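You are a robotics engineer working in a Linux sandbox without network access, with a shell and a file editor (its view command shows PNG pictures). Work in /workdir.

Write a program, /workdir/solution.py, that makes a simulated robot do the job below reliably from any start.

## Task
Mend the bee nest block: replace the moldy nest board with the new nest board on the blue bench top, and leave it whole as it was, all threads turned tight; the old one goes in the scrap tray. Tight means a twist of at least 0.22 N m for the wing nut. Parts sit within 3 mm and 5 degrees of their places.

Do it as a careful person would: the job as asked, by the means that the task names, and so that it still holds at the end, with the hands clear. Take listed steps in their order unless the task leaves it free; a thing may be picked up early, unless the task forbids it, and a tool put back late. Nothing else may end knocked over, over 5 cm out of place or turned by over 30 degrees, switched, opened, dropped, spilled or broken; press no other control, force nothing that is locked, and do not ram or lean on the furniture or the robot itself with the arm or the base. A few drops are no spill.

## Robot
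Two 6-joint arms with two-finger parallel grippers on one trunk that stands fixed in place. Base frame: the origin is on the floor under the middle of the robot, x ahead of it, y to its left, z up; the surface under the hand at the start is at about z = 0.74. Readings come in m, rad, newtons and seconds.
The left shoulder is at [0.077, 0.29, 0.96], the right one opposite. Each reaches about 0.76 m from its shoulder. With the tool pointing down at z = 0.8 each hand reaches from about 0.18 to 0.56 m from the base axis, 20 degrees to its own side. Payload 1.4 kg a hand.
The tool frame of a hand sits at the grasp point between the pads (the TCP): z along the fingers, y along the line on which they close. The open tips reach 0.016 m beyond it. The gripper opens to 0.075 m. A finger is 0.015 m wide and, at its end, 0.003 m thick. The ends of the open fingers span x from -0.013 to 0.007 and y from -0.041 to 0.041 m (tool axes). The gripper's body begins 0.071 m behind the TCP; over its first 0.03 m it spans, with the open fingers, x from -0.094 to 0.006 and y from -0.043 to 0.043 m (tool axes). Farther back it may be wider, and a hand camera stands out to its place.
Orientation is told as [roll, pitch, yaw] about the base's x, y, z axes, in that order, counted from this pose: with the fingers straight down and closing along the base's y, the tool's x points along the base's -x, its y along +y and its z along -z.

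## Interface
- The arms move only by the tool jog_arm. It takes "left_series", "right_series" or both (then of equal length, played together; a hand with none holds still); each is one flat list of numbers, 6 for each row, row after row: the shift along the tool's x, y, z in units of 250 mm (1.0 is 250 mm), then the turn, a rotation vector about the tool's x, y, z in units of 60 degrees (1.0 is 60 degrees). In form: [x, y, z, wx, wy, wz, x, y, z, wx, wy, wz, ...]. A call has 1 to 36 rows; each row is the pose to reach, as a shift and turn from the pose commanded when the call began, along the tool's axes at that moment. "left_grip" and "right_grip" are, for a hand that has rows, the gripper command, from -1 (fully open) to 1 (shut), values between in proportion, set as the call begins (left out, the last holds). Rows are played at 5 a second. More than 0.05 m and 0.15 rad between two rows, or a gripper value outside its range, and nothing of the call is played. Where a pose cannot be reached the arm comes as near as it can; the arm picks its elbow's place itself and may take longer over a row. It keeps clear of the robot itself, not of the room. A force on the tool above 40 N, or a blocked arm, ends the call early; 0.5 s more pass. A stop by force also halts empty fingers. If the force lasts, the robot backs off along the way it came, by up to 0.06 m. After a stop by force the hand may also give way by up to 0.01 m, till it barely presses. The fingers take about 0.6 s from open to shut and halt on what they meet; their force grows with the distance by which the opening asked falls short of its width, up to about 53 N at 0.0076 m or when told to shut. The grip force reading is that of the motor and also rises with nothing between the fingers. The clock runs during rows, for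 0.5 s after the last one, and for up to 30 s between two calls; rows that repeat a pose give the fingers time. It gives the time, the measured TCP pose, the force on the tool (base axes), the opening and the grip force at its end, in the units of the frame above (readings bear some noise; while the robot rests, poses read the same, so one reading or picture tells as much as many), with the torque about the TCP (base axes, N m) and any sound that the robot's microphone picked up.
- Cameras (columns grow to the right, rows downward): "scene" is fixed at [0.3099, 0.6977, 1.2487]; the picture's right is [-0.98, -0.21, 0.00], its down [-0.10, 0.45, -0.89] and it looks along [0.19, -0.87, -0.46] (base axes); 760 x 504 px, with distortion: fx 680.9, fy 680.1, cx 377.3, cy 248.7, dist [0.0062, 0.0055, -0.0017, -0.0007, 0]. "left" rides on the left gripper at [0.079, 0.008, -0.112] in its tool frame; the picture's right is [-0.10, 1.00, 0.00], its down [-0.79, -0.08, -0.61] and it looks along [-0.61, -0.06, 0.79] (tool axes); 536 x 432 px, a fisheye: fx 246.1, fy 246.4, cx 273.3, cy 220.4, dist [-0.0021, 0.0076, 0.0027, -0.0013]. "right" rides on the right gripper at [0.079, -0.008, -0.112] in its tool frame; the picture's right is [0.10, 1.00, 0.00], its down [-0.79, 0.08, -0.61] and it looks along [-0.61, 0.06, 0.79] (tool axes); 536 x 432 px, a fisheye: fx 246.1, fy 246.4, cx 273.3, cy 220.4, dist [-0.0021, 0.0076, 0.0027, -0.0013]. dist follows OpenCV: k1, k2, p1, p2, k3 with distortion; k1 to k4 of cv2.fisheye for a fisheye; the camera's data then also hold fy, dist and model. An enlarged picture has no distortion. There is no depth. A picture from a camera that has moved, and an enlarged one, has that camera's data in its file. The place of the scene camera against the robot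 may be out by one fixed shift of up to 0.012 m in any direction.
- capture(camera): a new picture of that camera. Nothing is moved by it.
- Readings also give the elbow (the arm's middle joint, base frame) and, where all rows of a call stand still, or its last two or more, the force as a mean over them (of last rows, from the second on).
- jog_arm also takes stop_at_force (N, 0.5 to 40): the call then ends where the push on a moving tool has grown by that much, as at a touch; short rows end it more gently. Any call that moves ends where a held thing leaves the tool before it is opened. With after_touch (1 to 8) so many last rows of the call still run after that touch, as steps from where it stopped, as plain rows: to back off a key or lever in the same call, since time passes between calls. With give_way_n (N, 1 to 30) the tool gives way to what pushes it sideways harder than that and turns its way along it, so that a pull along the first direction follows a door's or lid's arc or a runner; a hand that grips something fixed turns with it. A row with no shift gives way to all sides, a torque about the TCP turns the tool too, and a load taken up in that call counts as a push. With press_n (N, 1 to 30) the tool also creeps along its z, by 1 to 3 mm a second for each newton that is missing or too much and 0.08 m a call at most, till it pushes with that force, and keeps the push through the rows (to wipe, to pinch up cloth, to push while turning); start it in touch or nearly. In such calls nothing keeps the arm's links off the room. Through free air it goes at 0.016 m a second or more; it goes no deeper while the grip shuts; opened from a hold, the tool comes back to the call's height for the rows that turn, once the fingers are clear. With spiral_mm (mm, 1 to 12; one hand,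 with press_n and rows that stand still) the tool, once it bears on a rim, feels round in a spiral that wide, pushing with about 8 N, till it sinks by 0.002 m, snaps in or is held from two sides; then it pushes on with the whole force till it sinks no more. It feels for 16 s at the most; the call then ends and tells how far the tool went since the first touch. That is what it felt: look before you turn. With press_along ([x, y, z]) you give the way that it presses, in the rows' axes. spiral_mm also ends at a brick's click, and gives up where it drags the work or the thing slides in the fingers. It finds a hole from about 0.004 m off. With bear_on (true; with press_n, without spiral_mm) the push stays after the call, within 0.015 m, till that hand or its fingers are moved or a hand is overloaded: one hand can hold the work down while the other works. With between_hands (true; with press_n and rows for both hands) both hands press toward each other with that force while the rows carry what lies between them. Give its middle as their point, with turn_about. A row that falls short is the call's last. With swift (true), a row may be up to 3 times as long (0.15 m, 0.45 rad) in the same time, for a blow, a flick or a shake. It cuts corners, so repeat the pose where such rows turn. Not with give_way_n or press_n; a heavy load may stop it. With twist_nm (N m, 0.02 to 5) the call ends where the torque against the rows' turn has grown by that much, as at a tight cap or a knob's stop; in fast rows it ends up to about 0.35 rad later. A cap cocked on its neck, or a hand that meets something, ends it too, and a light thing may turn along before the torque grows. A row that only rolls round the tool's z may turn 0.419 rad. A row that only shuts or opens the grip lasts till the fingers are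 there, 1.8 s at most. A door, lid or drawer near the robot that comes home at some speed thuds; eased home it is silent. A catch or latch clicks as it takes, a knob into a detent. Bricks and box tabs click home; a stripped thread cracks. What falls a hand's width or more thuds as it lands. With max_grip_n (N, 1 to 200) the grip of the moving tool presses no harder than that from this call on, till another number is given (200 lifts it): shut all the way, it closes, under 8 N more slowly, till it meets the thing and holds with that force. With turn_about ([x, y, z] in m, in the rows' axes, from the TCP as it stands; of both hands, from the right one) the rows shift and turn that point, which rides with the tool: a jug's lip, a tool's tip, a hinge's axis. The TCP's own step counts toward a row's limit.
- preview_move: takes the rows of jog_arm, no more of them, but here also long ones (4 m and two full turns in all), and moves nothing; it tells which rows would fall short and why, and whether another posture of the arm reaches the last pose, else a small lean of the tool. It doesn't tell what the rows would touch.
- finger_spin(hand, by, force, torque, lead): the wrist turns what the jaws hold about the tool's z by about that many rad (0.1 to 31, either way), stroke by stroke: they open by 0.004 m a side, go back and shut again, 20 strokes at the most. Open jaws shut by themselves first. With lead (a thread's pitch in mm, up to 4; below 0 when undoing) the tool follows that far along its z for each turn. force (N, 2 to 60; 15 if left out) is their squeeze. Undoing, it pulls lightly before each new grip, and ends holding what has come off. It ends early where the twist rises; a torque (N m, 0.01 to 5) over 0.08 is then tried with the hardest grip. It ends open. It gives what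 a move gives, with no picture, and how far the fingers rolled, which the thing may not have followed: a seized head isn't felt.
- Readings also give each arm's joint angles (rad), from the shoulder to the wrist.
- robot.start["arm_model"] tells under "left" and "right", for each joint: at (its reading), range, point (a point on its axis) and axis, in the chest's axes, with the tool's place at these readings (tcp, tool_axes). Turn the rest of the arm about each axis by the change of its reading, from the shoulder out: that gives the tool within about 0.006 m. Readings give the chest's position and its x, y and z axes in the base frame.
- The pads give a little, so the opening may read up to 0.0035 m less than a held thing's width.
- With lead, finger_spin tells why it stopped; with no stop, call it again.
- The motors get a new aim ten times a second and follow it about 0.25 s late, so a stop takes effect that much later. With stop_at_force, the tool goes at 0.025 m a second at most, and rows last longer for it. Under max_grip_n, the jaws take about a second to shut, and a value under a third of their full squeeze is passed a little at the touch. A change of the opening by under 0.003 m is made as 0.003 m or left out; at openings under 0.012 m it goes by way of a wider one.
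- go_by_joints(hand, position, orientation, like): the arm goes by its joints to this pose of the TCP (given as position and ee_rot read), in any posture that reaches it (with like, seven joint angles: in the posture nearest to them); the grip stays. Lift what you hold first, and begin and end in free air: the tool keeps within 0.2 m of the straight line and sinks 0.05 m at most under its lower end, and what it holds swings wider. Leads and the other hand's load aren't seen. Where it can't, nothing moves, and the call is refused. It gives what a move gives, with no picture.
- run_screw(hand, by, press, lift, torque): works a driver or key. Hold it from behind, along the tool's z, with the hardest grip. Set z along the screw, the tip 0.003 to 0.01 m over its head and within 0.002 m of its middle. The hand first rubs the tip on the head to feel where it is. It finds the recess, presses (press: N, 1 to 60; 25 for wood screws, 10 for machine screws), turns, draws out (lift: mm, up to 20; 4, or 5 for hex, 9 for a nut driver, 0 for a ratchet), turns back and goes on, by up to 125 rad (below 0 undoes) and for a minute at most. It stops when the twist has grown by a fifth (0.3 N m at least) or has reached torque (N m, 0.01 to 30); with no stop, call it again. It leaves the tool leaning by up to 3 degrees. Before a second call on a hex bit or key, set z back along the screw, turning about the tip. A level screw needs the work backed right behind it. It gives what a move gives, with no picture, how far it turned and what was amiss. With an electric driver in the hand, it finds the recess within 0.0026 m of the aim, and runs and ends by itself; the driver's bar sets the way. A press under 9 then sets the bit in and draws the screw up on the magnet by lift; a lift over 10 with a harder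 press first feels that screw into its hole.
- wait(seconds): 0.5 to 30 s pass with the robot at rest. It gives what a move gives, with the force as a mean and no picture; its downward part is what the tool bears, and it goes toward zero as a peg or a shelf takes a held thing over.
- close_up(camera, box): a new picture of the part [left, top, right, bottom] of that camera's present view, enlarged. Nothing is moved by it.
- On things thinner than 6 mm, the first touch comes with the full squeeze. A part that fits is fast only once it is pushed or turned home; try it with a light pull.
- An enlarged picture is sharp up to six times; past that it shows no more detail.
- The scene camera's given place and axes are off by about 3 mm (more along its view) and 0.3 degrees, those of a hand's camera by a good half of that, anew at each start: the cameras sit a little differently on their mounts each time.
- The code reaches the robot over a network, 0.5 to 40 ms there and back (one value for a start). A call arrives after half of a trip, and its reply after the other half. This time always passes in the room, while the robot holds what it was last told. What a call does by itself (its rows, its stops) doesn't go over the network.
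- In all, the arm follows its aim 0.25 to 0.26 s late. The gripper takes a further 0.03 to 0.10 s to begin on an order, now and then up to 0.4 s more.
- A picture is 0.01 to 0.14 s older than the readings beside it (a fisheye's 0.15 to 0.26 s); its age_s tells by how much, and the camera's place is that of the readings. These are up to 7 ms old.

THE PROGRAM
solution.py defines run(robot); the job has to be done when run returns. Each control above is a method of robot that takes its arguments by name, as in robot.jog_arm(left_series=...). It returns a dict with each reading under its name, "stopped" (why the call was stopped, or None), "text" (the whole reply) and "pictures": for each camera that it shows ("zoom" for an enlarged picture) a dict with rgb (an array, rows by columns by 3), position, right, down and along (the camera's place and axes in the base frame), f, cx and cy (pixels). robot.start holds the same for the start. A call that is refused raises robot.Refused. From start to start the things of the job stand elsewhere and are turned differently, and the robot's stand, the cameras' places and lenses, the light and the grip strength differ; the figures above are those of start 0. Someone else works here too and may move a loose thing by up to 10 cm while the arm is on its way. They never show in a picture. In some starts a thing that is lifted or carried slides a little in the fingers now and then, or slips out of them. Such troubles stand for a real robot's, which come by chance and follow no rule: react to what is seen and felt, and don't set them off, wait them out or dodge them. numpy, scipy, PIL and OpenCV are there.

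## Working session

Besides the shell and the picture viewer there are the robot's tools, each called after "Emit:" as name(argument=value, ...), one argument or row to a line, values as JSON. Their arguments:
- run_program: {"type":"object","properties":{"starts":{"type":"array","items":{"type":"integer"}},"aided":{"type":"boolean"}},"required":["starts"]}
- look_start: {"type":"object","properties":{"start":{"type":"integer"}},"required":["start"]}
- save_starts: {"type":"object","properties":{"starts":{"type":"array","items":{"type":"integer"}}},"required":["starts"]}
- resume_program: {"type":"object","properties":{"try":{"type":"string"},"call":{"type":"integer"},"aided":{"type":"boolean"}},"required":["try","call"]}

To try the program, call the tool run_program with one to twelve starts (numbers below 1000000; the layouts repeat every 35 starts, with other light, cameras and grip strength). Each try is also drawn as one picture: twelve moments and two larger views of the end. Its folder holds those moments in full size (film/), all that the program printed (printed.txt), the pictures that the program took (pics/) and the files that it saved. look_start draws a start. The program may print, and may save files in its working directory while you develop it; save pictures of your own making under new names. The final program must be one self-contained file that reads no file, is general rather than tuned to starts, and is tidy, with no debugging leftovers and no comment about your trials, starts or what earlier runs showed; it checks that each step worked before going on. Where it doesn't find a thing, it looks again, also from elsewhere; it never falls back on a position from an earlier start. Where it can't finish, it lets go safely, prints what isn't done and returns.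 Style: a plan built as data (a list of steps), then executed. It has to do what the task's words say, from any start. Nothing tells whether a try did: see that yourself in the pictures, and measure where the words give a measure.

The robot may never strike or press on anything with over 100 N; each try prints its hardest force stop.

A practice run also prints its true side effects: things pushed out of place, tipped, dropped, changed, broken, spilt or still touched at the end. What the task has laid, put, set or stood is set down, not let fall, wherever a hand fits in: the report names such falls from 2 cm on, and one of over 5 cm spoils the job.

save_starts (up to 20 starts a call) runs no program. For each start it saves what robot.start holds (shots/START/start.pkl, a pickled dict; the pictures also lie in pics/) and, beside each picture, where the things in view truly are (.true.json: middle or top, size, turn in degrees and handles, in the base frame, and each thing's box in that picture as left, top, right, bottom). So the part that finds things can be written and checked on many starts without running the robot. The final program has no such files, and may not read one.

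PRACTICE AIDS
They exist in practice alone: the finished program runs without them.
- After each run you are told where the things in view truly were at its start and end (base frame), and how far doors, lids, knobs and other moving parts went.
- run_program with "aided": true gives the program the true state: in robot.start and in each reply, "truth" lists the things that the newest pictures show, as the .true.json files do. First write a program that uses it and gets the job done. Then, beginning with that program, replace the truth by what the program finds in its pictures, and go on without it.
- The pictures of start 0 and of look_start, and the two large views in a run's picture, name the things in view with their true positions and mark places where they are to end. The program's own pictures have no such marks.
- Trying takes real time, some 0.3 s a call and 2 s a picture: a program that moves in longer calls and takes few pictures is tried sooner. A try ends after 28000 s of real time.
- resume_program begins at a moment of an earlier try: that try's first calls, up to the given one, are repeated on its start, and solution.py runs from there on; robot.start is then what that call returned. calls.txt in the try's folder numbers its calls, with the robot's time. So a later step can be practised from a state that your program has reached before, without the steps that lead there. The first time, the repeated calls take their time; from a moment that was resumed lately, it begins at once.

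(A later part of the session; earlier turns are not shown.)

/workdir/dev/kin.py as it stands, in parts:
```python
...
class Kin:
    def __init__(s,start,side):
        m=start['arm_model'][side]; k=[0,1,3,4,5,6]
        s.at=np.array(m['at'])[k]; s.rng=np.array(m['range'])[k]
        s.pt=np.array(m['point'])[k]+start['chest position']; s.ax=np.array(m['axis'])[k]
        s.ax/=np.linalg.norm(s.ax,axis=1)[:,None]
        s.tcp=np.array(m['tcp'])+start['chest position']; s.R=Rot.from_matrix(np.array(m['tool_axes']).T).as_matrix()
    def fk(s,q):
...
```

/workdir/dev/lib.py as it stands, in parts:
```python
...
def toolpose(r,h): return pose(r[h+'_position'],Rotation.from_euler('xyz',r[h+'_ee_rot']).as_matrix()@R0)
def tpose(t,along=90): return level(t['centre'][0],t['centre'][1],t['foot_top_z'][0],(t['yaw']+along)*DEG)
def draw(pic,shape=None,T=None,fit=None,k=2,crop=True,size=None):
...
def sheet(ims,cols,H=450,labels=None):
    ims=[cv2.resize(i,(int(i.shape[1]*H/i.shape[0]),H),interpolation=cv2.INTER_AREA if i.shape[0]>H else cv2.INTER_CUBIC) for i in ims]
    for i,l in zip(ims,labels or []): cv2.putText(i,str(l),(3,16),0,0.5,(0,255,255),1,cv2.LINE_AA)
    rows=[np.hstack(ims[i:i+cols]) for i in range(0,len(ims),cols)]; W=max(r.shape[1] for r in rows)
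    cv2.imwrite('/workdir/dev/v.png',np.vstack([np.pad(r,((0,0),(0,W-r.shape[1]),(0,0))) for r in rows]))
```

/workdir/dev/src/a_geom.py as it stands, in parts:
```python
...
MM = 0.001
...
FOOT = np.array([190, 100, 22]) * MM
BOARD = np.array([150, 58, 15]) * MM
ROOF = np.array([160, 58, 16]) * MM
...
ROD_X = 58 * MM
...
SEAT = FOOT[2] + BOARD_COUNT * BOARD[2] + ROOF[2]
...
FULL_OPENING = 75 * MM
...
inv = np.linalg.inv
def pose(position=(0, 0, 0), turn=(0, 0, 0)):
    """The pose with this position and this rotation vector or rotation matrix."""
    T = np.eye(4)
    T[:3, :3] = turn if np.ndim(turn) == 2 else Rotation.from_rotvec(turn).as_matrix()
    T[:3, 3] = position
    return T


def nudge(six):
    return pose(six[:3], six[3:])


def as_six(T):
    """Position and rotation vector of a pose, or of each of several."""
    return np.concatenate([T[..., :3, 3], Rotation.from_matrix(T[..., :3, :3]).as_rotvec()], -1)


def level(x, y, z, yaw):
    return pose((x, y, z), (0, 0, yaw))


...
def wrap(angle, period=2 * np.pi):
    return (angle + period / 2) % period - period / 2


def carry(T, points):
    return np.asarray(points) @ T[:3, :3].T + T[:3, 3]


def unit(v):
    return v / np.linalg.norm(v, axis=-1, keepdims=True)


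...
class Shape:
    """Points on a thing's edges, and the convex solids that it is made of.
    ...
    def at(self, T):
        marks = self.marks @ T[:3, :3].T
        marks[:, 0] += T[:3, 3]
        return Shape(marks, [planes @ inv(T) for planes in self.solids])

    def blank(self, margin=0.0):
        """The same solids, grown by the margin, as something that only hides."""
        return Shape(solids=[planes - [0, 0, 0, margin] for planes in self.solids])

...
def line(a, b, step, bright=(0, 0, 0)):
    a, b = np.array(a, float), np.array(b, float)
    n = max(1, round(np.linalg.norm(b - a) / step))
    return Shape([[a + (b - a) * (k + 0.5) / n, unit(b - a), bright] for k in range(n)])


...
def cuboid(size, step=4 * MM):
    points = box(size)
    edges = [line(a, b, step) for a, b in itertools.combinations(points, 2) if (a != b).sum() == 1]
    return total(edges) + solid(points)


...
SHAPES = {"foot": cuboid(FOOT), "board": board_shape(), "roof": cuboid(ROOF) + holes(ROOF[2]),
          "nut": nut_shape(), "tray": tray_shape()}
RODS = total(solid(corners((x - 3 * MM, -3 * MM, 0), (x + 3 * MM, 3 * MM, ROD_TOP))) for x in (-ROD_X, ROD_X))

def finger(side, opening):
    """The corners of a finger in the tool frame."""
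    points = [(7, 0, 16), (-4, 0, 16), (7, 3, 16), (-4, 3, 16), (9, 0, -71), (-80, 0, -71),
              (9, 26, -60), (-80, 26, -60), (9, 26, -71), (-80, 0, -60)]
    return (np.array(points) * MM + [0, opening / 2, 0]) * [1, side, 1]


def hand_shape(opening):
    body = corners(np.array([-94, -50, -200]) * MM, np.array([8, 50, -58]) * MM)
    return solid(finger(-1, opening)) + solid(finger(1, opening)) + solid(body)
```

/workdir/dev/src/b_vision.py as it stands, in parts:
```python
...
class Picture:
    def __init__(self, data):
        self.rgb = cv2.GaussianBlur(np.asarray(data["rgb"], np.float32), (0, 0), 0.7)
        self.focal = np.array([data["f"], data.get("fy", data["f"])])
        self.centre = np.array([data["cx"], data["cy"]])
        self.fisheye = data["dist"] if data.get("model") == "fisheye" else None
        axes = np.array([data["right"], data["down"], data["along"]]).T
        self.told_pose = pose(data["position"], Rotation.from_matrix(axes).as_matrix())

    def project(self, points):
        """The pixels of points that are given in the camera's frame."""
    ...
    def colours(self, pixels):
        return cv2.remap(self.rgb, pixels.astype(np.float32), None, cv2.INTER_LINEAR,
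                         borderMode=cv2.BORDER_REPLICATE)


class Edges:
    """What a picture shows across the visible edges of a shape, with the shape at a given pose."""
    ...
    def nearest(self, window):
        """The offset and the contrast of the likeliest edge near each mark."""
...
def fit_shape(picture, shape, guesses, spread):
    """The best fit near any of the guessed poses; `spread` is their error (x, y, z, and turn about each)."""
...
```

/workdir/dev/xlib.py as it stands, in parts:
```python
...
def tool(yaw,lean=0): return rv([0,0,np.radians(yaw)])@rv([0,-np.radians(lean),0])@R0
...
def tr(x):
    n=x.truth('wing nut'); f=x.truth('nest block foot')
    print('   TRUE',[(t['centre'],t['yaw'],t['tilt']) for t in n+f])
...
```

View /workdir/dev/v.png

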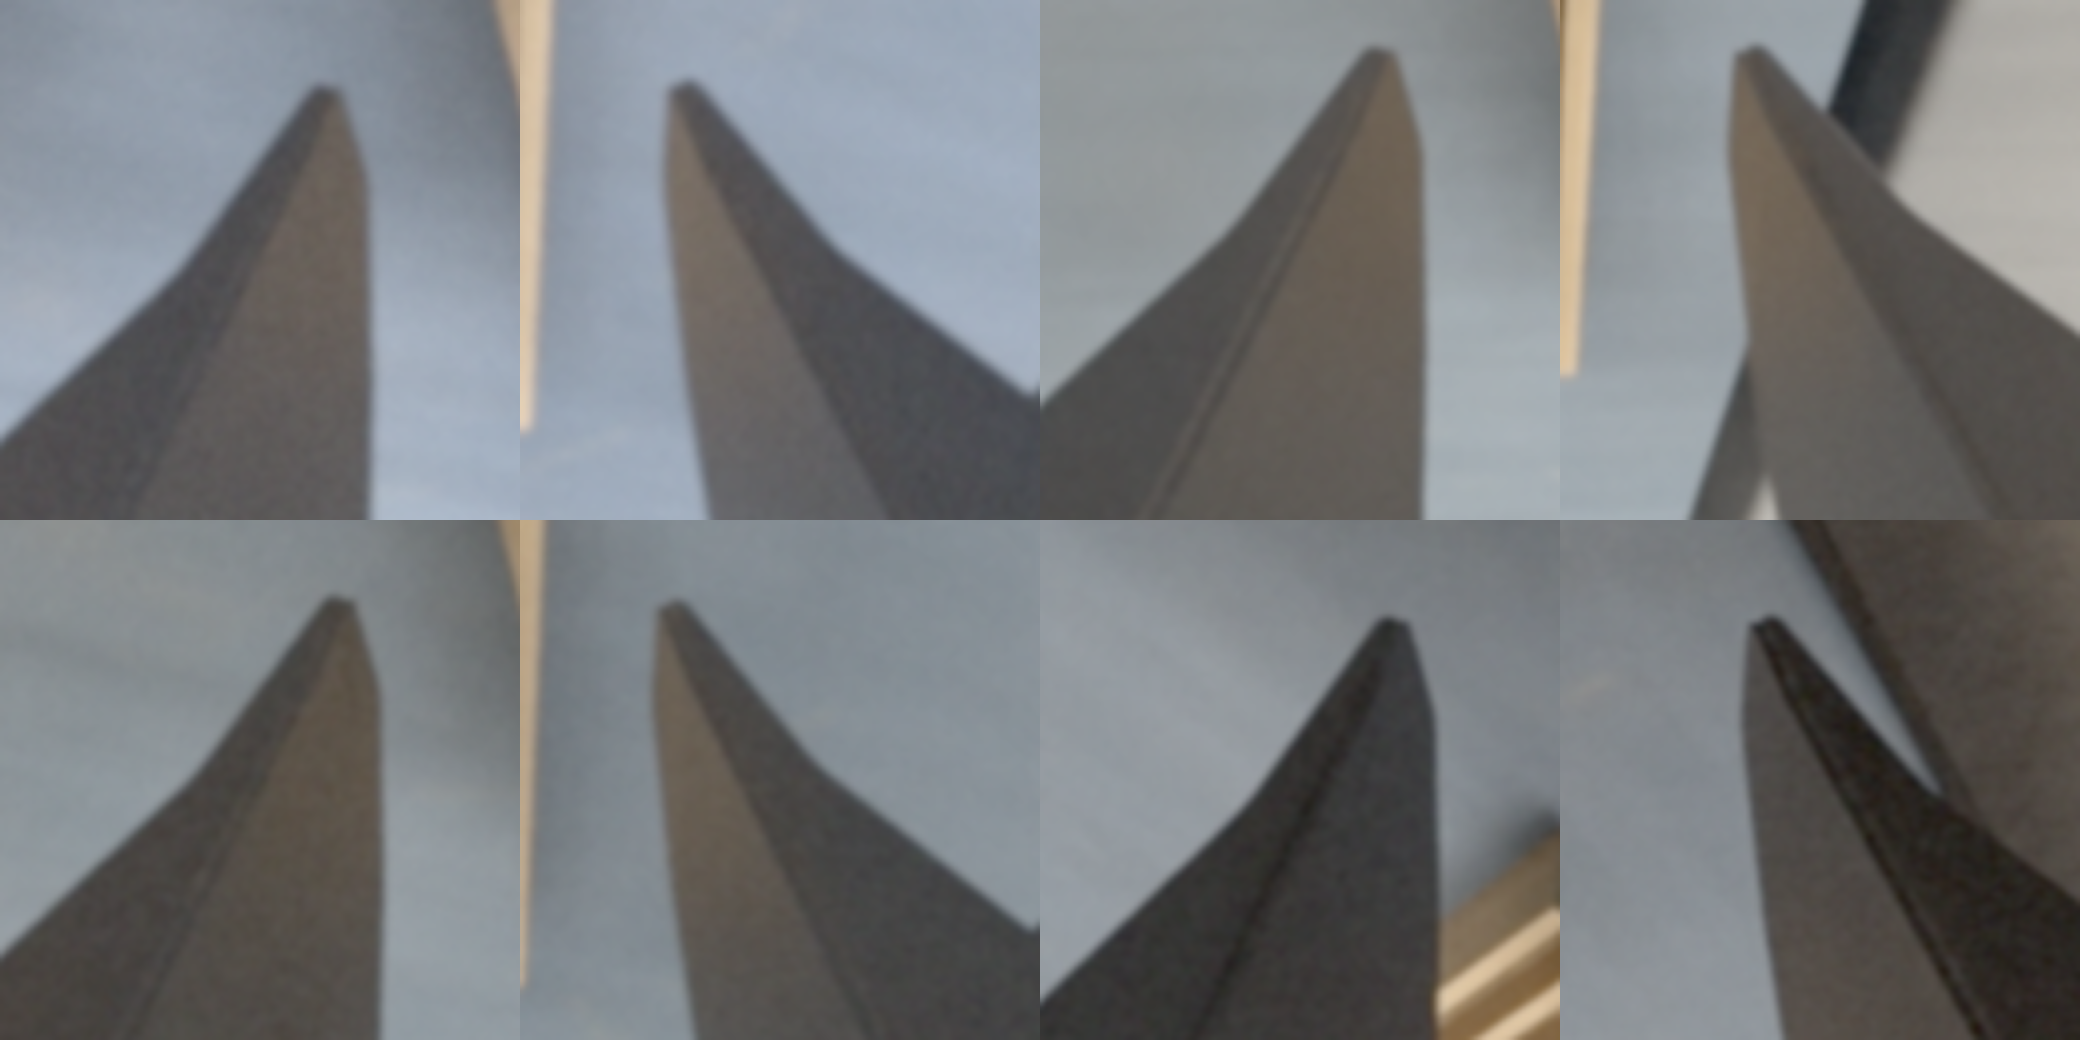

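```bash
cd /workdir/dev; cat > t3.py <<'E'
from lib import *
def tips(p):
    t0,t1,t2,za,xa,xb,xn=p; S=Shape()
    for side in(-1,1):
        P=lambda x,t,z:np.array([x,side*(37.5+t),z])*MM
        S+=line(P(xn,t0,za),P(xn,t1,-13),2*MM,(0,side,0))+line(P(xn,t1,-13),P(xn,t2,-40),2*MM,(0,side,0))
        S+=line(P(5,0,za),P(xa,0,za),1.5*MM,(0,0,1))+line(P(xa,0,za),P(xb,0,-15),2*MM,(-1,0,0))+line(P(xn,.8,za),P(xn,t0-.8,za),.7*MM,(0,0,1))
    return S
D=[]
for n in range(35):
    st=pickle.load(open(f'/workdir/shots/{n}/start.pkl','rb'))
    for h in('left','right'):
        pic=Picture(st['pictures'][h]); D.append((pic,inv(pic.told_pose)@toolpose(st,h)))
p=np.array([2.7,6.5,18.5,16,-4,-29,8.]); sp=np.array([.002,.002,.002,.003,.003,.003])
F=[fit_shape(pic,tips(p),[G],sp) for pic,G in D]
for it in range(6):
    S=tips(p); F=[Fit(pic,S,f.pose,G,sp) for f,(pic,G) in zip(F,D)]
    E=np.array([as_six(inv(G)@f.pose) for f,(pic,G) in zip(F,D)]); m=E.mean(0)
    A=[];b=[]
    for f,(pic,G) in zip(F,D):
        T=f.pose; e=Edges(pic,S,T); off,c=e.nearest(1.5); off=off+e.jacobian@m
        J=[]
        for k in range(7):
            q=p.copy(); q[k]+=1e-4; J.append(((Edges(pic,tips(q),T).pixels-e.pixels)*e.across).sum(1)/1e-4)
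        w=np.sqrt(c/(1+((off-e.jacobian@m)/.6)**2)); A.append(np.array(J).T*w[:,None]); b.append(off*w)
    A=np.vstack(A);b=np.concatenate(b); d=np.linalg.solve(A.T@A+np.diag([1,1,1,1,1,1,3000]),A.T@b); p+=d
    for f in F: f.pose=f.pose@nudge(-m)
    print(p,'mean',m*1e3,'std',E.std(0)*1e3,'q',np.percentile([f.quality for f in F],[0,10,50]))
print(E[0::2].mean(0)*1e3,E[1::2].mean(0)*1e3, np.sqrt(np.diag(F[0].covariance))*1e3)
for n in (1,8,9,34):
    log=pickle.load(open(f'/workdir/runs/010_start{n}/log.pkl','rb')); print(n,E[2*n]*1e3)
    for i in (-1,-3,-4):
        pic=Picture(list(log[i][1]['pictures'].values())[0]); last=[r for t,r in log[:i] if 'left_position' in r][-1]; G=inv(pic.told_pose)@toolpose(last,'left')
        f=fit_shape(pic,S,[G],sp); print('   ',as_six(inv(G)@f.pose)*1e3,'%.2f'%f.quality)
E
python3 t3.py
```

```text
[  1.6    6.26  17.3   14.72  -5.52 -28.21   7.95] mean [-0.62 -0.47 -0.75  0.95 -3.41 -0.37] std [1.48 1.23 1.51 1.56 0.71 1.05] q [0.75 0.79 0.82]
[  1.42   6.27  17.37  14.91  -5.62 -28.11   7.93] mean [-0.11 -0.47  0.15  1.11 -1.72 -0.33] std [1.48 1.23 1.51 1.76 1.11 1.05] q [0.82 0.88 0.91]
[  1.4    6.28  17.39  14.93  -5.63 -28.03   7.92] mean [-0.03 -0.47  0.01  1.13 -0.44 -0.32] std [1.48 1.23 1.5  1.74 1.17 1.09] q [0.82 0.88 0.91]
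[  1.4    6.29  17.41  14.94  -5.63 -28.     7.9 ] mean [-0.03 -0.47  0.02  1.12 -0.26 -0.32] std [1.48 1.23 1.5  1.73 1.17 1.1 ] q [0.82 0.88 0.91]
[  1.41   6.31  17.42  14.94  -5.63 -27.99   7.89] mean [-0.02 -0.47  0.02  1.12 -0.22 -0.32] std [1.48 1.23 1.5  1.73 1.15 1.1 ] q [0.83 0.88 0.91]
[  1.42   6.32  17.44  14.94  -5.63 -27.99   7.88] mean [-0.03 -0.47  0.02  1.12 -0.25 -0.32] std [1.48 1.23 1.5  1.72 1.16 1.1 ] q [0.82 0.88 0.91]
[-0.01 -0.4  -0.35  1.72  0.04 -0.64] [-0.05 -0.54  0.4   0.52 -0.53 -0.  ] [0.16 0.14 0.4  3.56 4.39 4.94]
1 [-0.75 -1.88 -1.42  5.07 -0.53 -2.44]
    [-0.9  -1.37 -0.77  4.13  0.39 -2.64] 0.86
    [-0.62 -2.03 -1.57  5.22 -0.43 -2.3 ] 0.89
    [-0.95 -1.85 -0.92  4.21  0.45 -2.64] 0.85
8 [ 3.03 -0.02 -0.61  0.26 -0.33  0.11]
    [ 2.49  0.6  -0.29 -1.12  0.34 -0.25] 0.80
    [ 2.62  0.29 -0.81  0.06  0.29  0.01] 0.81
    [ 2.4   0.48 -0.49 -0.49  0.15  0.06] 0.79
9 [-2.02 -1.37  3.02 -0.3  -0.02  0.98]
    [-2.75 -1.72  3.53 -1.8   0.51  1.1 ] 0.86
    [-2.57 -1.66  3.11  0.77  0.41  0.72] 0.90
    [-2.83 -1.47  3.61 -0.36  1.46  0.23] 0.86
34 [-0.63  1.44 -3.43  3.41 -0.96 -1.27]
    [-1.04  1.52 -2.98  1.6  -0.43 -0.98] 0.88
    [-1.14  0.94 -3.03  4.11 -1.83 -1.92] 0.92
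    [-1.23  1.14 -2.76  3.47 -1.01 -1.86] 0.88
```

```bash
cd /workdir/dev; sed -i 's/self.centre = np.array(\[data\["cx"\], data\["cy"\]\])/self.centre = np.array([data["cx"], data["cy"]]) - 0.5/' src/b_vision.py; python3 t3.py | tail -19
```

```text
[  1.24   6.1   17.18  14.78  -5.91 -28.08   7.85] mean [-0.01 -0.16 -0.01  0.54 -0.24 -0.16] std [1.48 1.23 1.5  1.84 1.15 1.12] q [0.82 0.87 0.91]
[  1.25   6.12  17.21  14.78  -5.91 -28.08   7.83] mean [-0.01 -0.16 -0.01  0.54 -0.24 -0.15] std [1.48 1.23 1.5  1.82 1.16 1.11] q [0.82 0.87 0.91]
[-0.03 -0.1  -0.38  1.41  0.01 -0.54] [ 0.   -0.22  0.36 -0.33 -0.48  0.24] [0.16 0.14 0.4  3.55 4.42 4.95]
1 [-0.76 -1.6  -1.46  4.75 -0.61 -2.4 ]
    [-0.81 -1.21 -0.73  3.77  0.77 -2.68] 0.85
    [-0.64 -1.74 -1.57  4.98 -0.56 -2.22] 0.89
    [-0.86 -1.69 -0.88  3.85  0.82 -2.75] 0.84
8 [ 3.    0.27 -0.6  -0.05 -0.52  0.31]
    [ 2.55  0.76 -0.23 -1.51  0.22 -0.27] 0.80
    [ 2.59  0.57 -0.84 -0.21 -0.02  0.03] 0.80
    [ 2.47  0.64 -0.45 -0.84  0.19 -0.03] 0.78
9 [-2.06 -1.07  3.01 -0.52  0.16  1.15]
    [-2.68 -1.55  3.57 -2.06  0.65  1.16] 0.85
    [-2.61 -1.36  3.09  0.62  0.2   0.95] 0.90
    [-2.77 -1.3   3.66 -0.6   1.58  0.24] 0.85
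34 [-0.67  1.74 -3.43  3.14 -1.41 -1.02]
    [-0.95  1.68 -2.94  1.28 -0.06 -0.89] 0.87
    [-1.15  1.23 -3.05  3.88 -1.92 -1.87] 0.91
    [-1.14  1.3  -2.73  3.22 -0.72 -1.76] 0.87
```

```bash
cd /workdir/dev; python3 - <<'E'
s=open('src/a_geom.py').read()
s=s.replace('''def finger(side, opening):''','''def fingertip_outline(side):
    """The outline that the hand's camera sees of a fully open finger."""
    def spot(x, out, z):
        return np.array([x * MM, side * (FULL_OPENING / 2 + out * MM), z * MM])

    knee, heel = spot(7.8, 6.1, -13), spot(-5.9, 0, 14.8)
    return (line(spot(7.8, 1.25, 14.8), knee, 2 * MM, (0, side, 0))
            + line(knee, spot(7.8, 17.2, -40), 2 * MM, (0, side, 0))
            + line(spot(5, 0, 14.8), heel, 1.5 * MM, (0, 0, 1))
            + line(heel, spot(-28.1, 0, -15), 2 * MM, (-1, 0, 0)))


def finger(side, opening):''')
open('src/a_geom.py','w').write(s)
E
cat > src/c_chain.py <<'E'

# ---------------------------------------------------------------- kinematics

TOOL_DOWN = np.diag([-1.0, 1.0, -1.0])


class Chain:
    """The six joints of an arm. All methods take one posture or pose, or several."""

    def __init__(self, start, side):
        model = start["arm_model"][side]
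        moving = [k for k, (low, high) in enumerate(model["range"]) if high > low]
        chest = pose(start["chest position"])
        self.at = np.array(model["at"])[moving]
        self.range = np.array(model["range"])[moving].T
        self.points = carry(chest, np.array(model["point"])[moving])
        self.axes = unit(np.array(model["axis"])[moving])
        self.tool = chest @ pose(model["tcp"], Rotation.from_matrix(np.transpose(model["tool_axes"])).as_matrix())
        self.twists = np.zeros((6, 4, 4))
        self.twists[:, :3, :3] = np.cross(np.eye(3), self.axes[:, None])
        self.twists[:, :3, 3] = np.cross(self.points, self.axes)

    def _walk(self, q):
        T, axes, points = np.broadcast_to(np.eye(4), q.shape[:-1] + (4, 4)), [], []
        for k, twist in enumerate(self.twists):
            axes.append(T[..., :3, :3] @ self.axes[k])
            points.append(T[..., :3, :3] @ self.points[k] + T[..., :3, 3])
            angle = (q[..., k] - self.at[k])[..., None, None]
            T = T @ (np.eye(4) + np.sin(angle) * twist + (1 - np.cos(angle)) * (twist @ twist))
        T, axes, points = T @ self.tool, np.stack(axes, -2), np.stack(points, -2)
        return T, np.concatenate([np.cross(axes, T[..., None, :3, 3] - points), axes], -1).swapaxes(-1, -2)

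    def forward(self, q):
        return self._walk(np.asarray(q))[0]

    def jacobian(self, q):
        return self._walk(np.asarray(q))[1]

    def bearing(self, T):
        """The direction from the shoulder's upright axis to a pose."""
        return np.arctan2(T[..., 1, 3] - self.points[0, 1], T[..., 0, 3] - self.points[0, 0])

    def inverse(self, goal):
        """The elbow-up posture at a pose; NaN where the arm is too short."""
        goal = np.asarray(goal)
        swing = wrap(self.bearing(goal) - self.bearing(self.tool))
        heading = np.arctan2(-goal[..., 0, 1], goal[..., 1, 1]) - np.arctan2(-self.tool[0, 1], self.tool[1, 1])
        q = np.broadcast_to(self.at, goal.shape[:-2] + (6,)).copy()
        q[..., 0] += swing * np.sign(self.axes[0, 2])
        q[..., 5] += (heading - swing) * np.sign(self.axes[5, 2])
        for _ in range(16):
            T, J = self._walk(q)
            turn = Rotation.from_matrix(goal[..., :3, :3] @ T[..., :3, :3].swapaxes(-1, -2)).as_rotvec()
            miss = np.concatenate([goal[..., :3, 3] - T[..., :3, 3], turn], -1)
            if np.abs(miss).max() < 1e-6:
                break
            Jt = J.swapaxes(-1, -2)
            step = np.linalg.solve(Jt @ J + 1e-5 * np.eye(6), Jt @ miss[..., None])[..., 0]
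            q += step / np.maximum(1, np.abs(step).max(-1, keepdims=True) / 0.4)
        q[..., 5] = wrap(q[..., 5])
        q[np.abs(miss).max(-1) > 1e-4] = np.nan
        return q

    def slack(self, q):
        """How far, in rad, a posture is from the ends of the joints and from a straight elbow."""
        ends = np.minimum(q - self.range[0], self.range[1] - q).min(-1)
        return np.nan_to_num(np.minimum(ends, 0.5 * (q[..., 2] - 0.35)), nan=-1)

E
cat > t4.py <<'E'
from lib import *
from scipy.optimize import least_squares
def block():
    s=SHAPES['foot']+cuboid(BOARD*[1,1,5]).at(pose((0,0,FOOT[2])))+cuboid(ROOF).at(pose((0,0,SEAT-ROOF[2])))+RODS
    for x in(-ROD_X,ROD_X): s+=SHAPES['nut'].blank(MM).at(level(x,0,SEAT,np.pi/2))
    return s
B=block()
st=pickle.load(open(f'/workdir/shots/0/start.pkl','rb')); ch=Chain(st,'left')
for z in(.76,.8,.865,.9):
    print(z,[(r,ch.inverse(pose((.06+r-.044,.3,z),TOOL_DOWN))[1:4].round(2).tolist()) for r in(.3,.45,.48,.5,.52,.53)])
for n in (1,8,9,34):
    log=pickle.load(open(f'/workdir/runs/010_start{n}/log.pkl','rb')); last=None; tr={}; st=pickle.load(open(f'/workdir/shots/{n}/start.pkl','rb')); ch=Chain(st,'left')
    O=[];Q=[];s=np.zeros(6)
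    for i,(tag,r) in enumerate(log):
        if 'left_position' in r:
            last=r; q=ch.inverse(toolpose(r,'left')); e=ch.inverse(pose(tag[1],tag[2]))-q; Q.append(q)
        for t in r.get('truth',[]):
            if t['name']=='nest block foot': tr['foot']=t
            if t['name']=='nest board' and t['centre'][2]<.75: tr['new']=t
        if 'zoom' not in r.get('pictures',{}) or i<3: continue
        pic=Picture(list(r['pictures'].values())[0]); isb=i>=len(log)-7
        if n==34 and isb: continue
        To=tpose(tr['new' if isb else 'foot']); H=toolpose(last,'left'); S=(SHAPES['board'] if isb else B)+hand_shape(.075).blank(2*MM).at(inv(To)@H)
        G=inv(pic.told_pose)@To; f=fit_shape(pic,S,[G],[.008,.008,.006,.04,.04,.04])
        g=fit_shape(pic,fingertip_outline(1)+fingertip_outline(-1),[inv(pic.told_pose)@H],np.array([.002,.002,.002,.003,.003,.003]))
        O.append((q,e,list(Q),To,f,g.pose,isb))
    M=inv(O[-1][5]); 
    def hyst(Q,p):
        l=Q[0].copy()
        for q in Q: l=np.clip(l,q-abs(p),q+abs(p))
        return (l-q)*np.sign(p)
    for name in('none','hyst','e','sign'):
        def res(x,raw=False):
            R=[]
            for q,e,Q,To,f,g,isb in O:
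                d={'none':0,'hyst':hyst(Q,x[12:18]),'e':-x[12:18]*e/.008,'sign':-x[12:18]*np.tanh(e/.002)}[name]
                r=as_six(inv(f.pose)@inv(ch.forward(q+x[:6]+d)@M@nudge(x[6:12]))@To)
                C=f.covariance+np.diag([.0003]*3+[.001]*3)**2
                R.append(r if raw else np.linalg.solve(np.linalg.cholesky(C),r))
            return np.array(R) if raw else np.r_[np.concatenate(R),x[:6]/.03,x[6:9]/.0004,x[9:12]/.003,x[12:]/.005]
        r=least_squares(res,np.r_[np.zeros(12),np.full(6,.001)],x_scale=.001); R=res(r.x,True)
        print(n,name,'%.0f'%r.cost,'d',r.x[:6]*1e3,'m',r.x[6:12]*1e3,'p',r.x[12:]*1e3,'rms',np.sqrt((R[:18]**2).mean(0))*1e3)
E
python3 t4.py
```

```text
0.76 [(0.3, [0.47, 2.22, 0.45]), (0.45, [0.91, 1.4, 0.83]), (0.48, [1.03, 1.17, 0.94]), (0.5, [1.13, 0.98, 1.04]), (0.52, [1.26, 0.72, 1.17]), (0.53, [1.36, 0.51, 1.27])]
0.8 [(0.3, [0.35, 2.18, 0.6]), (0.45, [0.84, 1.36, 0.94]), (0.48, [0.97, 1.12, 1.05]), (0.5, [1.07, 0.92, 1.15]), (0.52, [1.22, 0.63, 1.29]), (0.53, [1.4, 0.26, 1.47])]
0.865 [(0.3, [0.21, 2.07, 0.87]), (0.45, [0.76, 1.23, 1.15]), (0.48, [0.91, 0.97, 1.26]), (0.5, [1.04, 0.72, 1.38]), (0.52, [nan, nan, nan]), (0.53, [nan, nan, nan])]
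0.9 [(0.3, [0.16, 1.98, 1.01]), (0.45, [0.74, 1.13, 1.27]), (0.48, [0.91, 0.83, 1.4]), (0.5, [1.1, 0.48, 1.57]), (0.52, [nan, nan, nan]), (0.53, [nan, nan, nan])]
1 none 462 d [  0.39  15.88 -16.24  20.65  23.64  17.41] m [ 0.01  0.46 -0.71  0.28 -3.4  -2.98] p [0. 0. 0. 0. 0. 0.] rms [1.1  1.18 0.49 3.99 4.1  4.01]
1 hyst 213 d [  0.23  16.69 -16.18  19.91  22.7   16.29] m [ 0.15  0.62 -0.81  0.14 -2.49 -3.41] p [3.1  1.43 1.61 2.46 1.89 1.14] rms [0.66 0.61 0.49 3.18 3.57 2.41]
1 e 252 d [  0.36  16.53 -17.51  21.26  23.24  16.82] m [ 0.08  0.42 -0.72  0.47 -2.85 -3.13] p [5.48 1.05 1.43 2.61 2.35 1.38] rms [0.55 0.81 0.52 3.33 4.14 2.53]
1 sign 246 d [  0.39  16.78 -16.3   20.19  23.26  17.  ] m [ 0.08  0.64 -0.81  0.22 -2.95 -3.21] p [3.22 1.45 1.3  2.21 2.17 1.28] rms [0.57 0.83 0.46 3.24 4.32 2.36]
8 none 414 d [  9.81 -23.19  34.54 -38.61  11.42  19.38] m [ 0.48 -0.56  0.56 -1.07 -0.6  -4.89] p [0. 0. 0. 0. 0. 0.] rms [1.01 0.75 1.11 2.41 3.61 3.44]
8 hyst 259 d [  9.87 -24.19  39.44 -42.73  10.99  19.84] m [ 0.43 -0.04  0.11 -1.39 -0.95 -4.66] p [ 2.05  1.91  1.98  0.44  1.26 -0.01] rms [0.6  0.72 1.02 2.23 2.96 2.32]
8 e 302 d [ 10.19 -24.32  37.91 -41.85  11.76  20.43] m [ 0.38 -0.08  0.33 -0.56 -1.15 -4.37] p [ 2.9   1.12  1.03 -0.21  1.63  0.6 ] rms [0.7  0.79 1.09 2.43 3.06 2.48]
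8 sign 304 d [ 10.21 -23.62  37.44 -41.5   11.39  20.01] m [ 0.47 -0.08  0.29 -0.98 -0.66 -4.73] p [ 2.37  1.47  1.27 -0.21  1.54  0.  ] rms [0.65 0.85 1.09 2.6  3.24 2.29]
9 none 612 d [-6.    4.85 -8.73 14.31 -3.23  8.95] m [ 0.04 -0.14  0.62  2.45 -2.11 -2.08] p [0. 0. 0. 0. 0. 0.] rms [1.97 0.9  0.86 4.57 2.95 3.24]
9 hyst 340 d [ -5.6    6.4  -10.03  14.89  -4.32   8.2 ] m [ 0.14  0.06  0.6   1.74 -1.74 -2.59] p [3.22 1.28 0.11 0.83 3.   1.28] rms [1.26 0.58 0.7  3.99 2.85 2.79]
9 e 421 d [ -8.58   9.72 -16.2   19.75  -1.45   7.19] m [ 0.09 -0.61  0.56  3.2  -1.72 -2.22] p [3.85 0.85 0.55 0.81 2.09 1.86] rms [1.54 0.85 0.68 3.81 2.65 2.84]
9 sign 558 d [ -7.48   5.86 -11.07  16.84  -2.15   8.5 ] m [ 0.05 -0.52  0.67  3.01 -2.03 -2.15] p [2.   1.04 0.63 1.46 1.6  1.03] rms [1.82 0.92 0.82 4.43 2.71 3.38]
34 none 269 d [ 20.85 -13.15  20.39 -29.83  36.77 -19.73] m [ 0.18 -0.1   0.22  4.24  0.98 -0.55] p [0. 0. 0. 0. 0. 0.] rms [0.97 0.66 0.78 2.59 2.23 3.92]
34 hyst 133 d [ 21.28 -12.82  21.55 -31.14  36.44 -19.58] m [ 0.17  0.29  0.09  3.82  0.87 -0.41] p [2.44 1.73 1.31 0.77 1.19 1.2 ] rms [0.47 0.6  0.71 1.75 1.94 2.18]
34 e 250 d [ 20.9  -13.44  21.23 -30.57  36.88 -18.91] m [ 0.16 -0.03  0.14  4.36  1.15 -0.28] p [ 0.01  0.16  0.02 -0.   -0.08 -0.03] rms [0.96 0.66 0.7  2.42 2.24 3.77]
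34 sign 201 d [ 21.47 -13.13  22.49 -31.61  36.82 -19.18] m [ 0.14  0.24  0.04  4.02  0.41 -0.54] p [ 1.96 -0.08 -1.69 -1.55  0.87  0.16] rms [0.77 0.68 0.7  2.36 2.04 3.15]
```

```bash
cd /workdir/dev; cat >> lib.py <<'E'
def loadpic(f):
    d=json.load(open(f[:-4]+'.json')); d['rgb']=cv2.imread(f)[...,::-1].copy()
    for k in('dist',): 
        if k in d: d[k]=np.array(d[k])
    return Picture(d)
E
cat ../runs/005_start21/pics/012_zoom.json; echo; cat > t5.py <<'E'
from lib import *
import lib
from scipy.optimize import least_squares
def block():
    s=SHAPES['foot']+cuboid(BOARD*[1,1,5]).at(pose((0,0,FOOT[2])))+cuboid(ROOF,2*MM).at(pose((0,0,SEAT-ROOF[2])))+RODS
    return s
B=block(); To=level(.355,.085,.74,60*DEG); ims=[]
for f in ('005_zoom','012_zoom','013_zoom'):
    pic=loadpic(f'/workdir/runs/005_start21/pics/{f}.png'); G=inv(pic.told_pose)@To
    fb=fit_shape(pic,B,[G],[.003,.003,.003,.01,.01,.01] if f=='013_zoom' else [.005,.005,.003,.02,.02,.02]); print(f,fb.quality,as_six(inv(G)@fb.pose)*1e3)
    N=fb.pose@level(ROD_X,0,SEAT,np.pi/2)
    fn=fit_shape(pic,SHAPES['nut'],[N],[.001,.001,.0003,.003,.003,.02]); print('  ',fn.quality,as_six(inv(N)@fn.pose)*1e3)
    N=fn.pose
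    eye=inv(N)[:3,3]; y=np.sign(eye[1])*WING_THICKNESS/2
    ims.append(draw(pic,fit=fn,k=4))
    if f=='013_zoom':
        X,Z=np.meshgrid(np.arange(-.02,.02,.00004),np.arange(.024,-.004,-.00004)); r=pic.colours(pic.project(carry(N,np.dstack([X,X*0+y,Z]))))
        r=(255*(r/255)**.6).astype('u1')[...,::-1].copy(); r[100::125,::3]=255; r[::3,::125]=255; ims.append(r)
sheet(ims,2,700)
E
python3 t5.py
```

```text
{"position": [0.3187, 0.1816, 1.0073], "right": [0.5854, 0.8107, 0.0026], "down": [0.64, -0.4641, 0.6124], "along": [0.4977, -0.3569, -0.7906], "f": 944.2, "cx": 260.4, "cy": 375.8, "age_s": 0.167}
005_zoom 0.8601921263659766 [ -3.8   -0.64  -0.37 -15.62   4.89 -46.6 ]
   0.46711600545824356 [  0.47  -0.02   0.05   0.15   0.76 -10.49]
012_zoom 0.8838188924080681 [ -4.25   0.16  -0.44 -17.93   5.77 -45.86]
   0.4439049471909604 [  0.48   0.03   0.04   1.2    0.33 -11.73]
013_zoom 0.830314956939254 [ 1.07 -3.88 -3.18 -1.46 -2.55  1.94]
   0.31809730713165596 [ 1.59 -1.13 -0.3   0.61  2.07 19.54]
```

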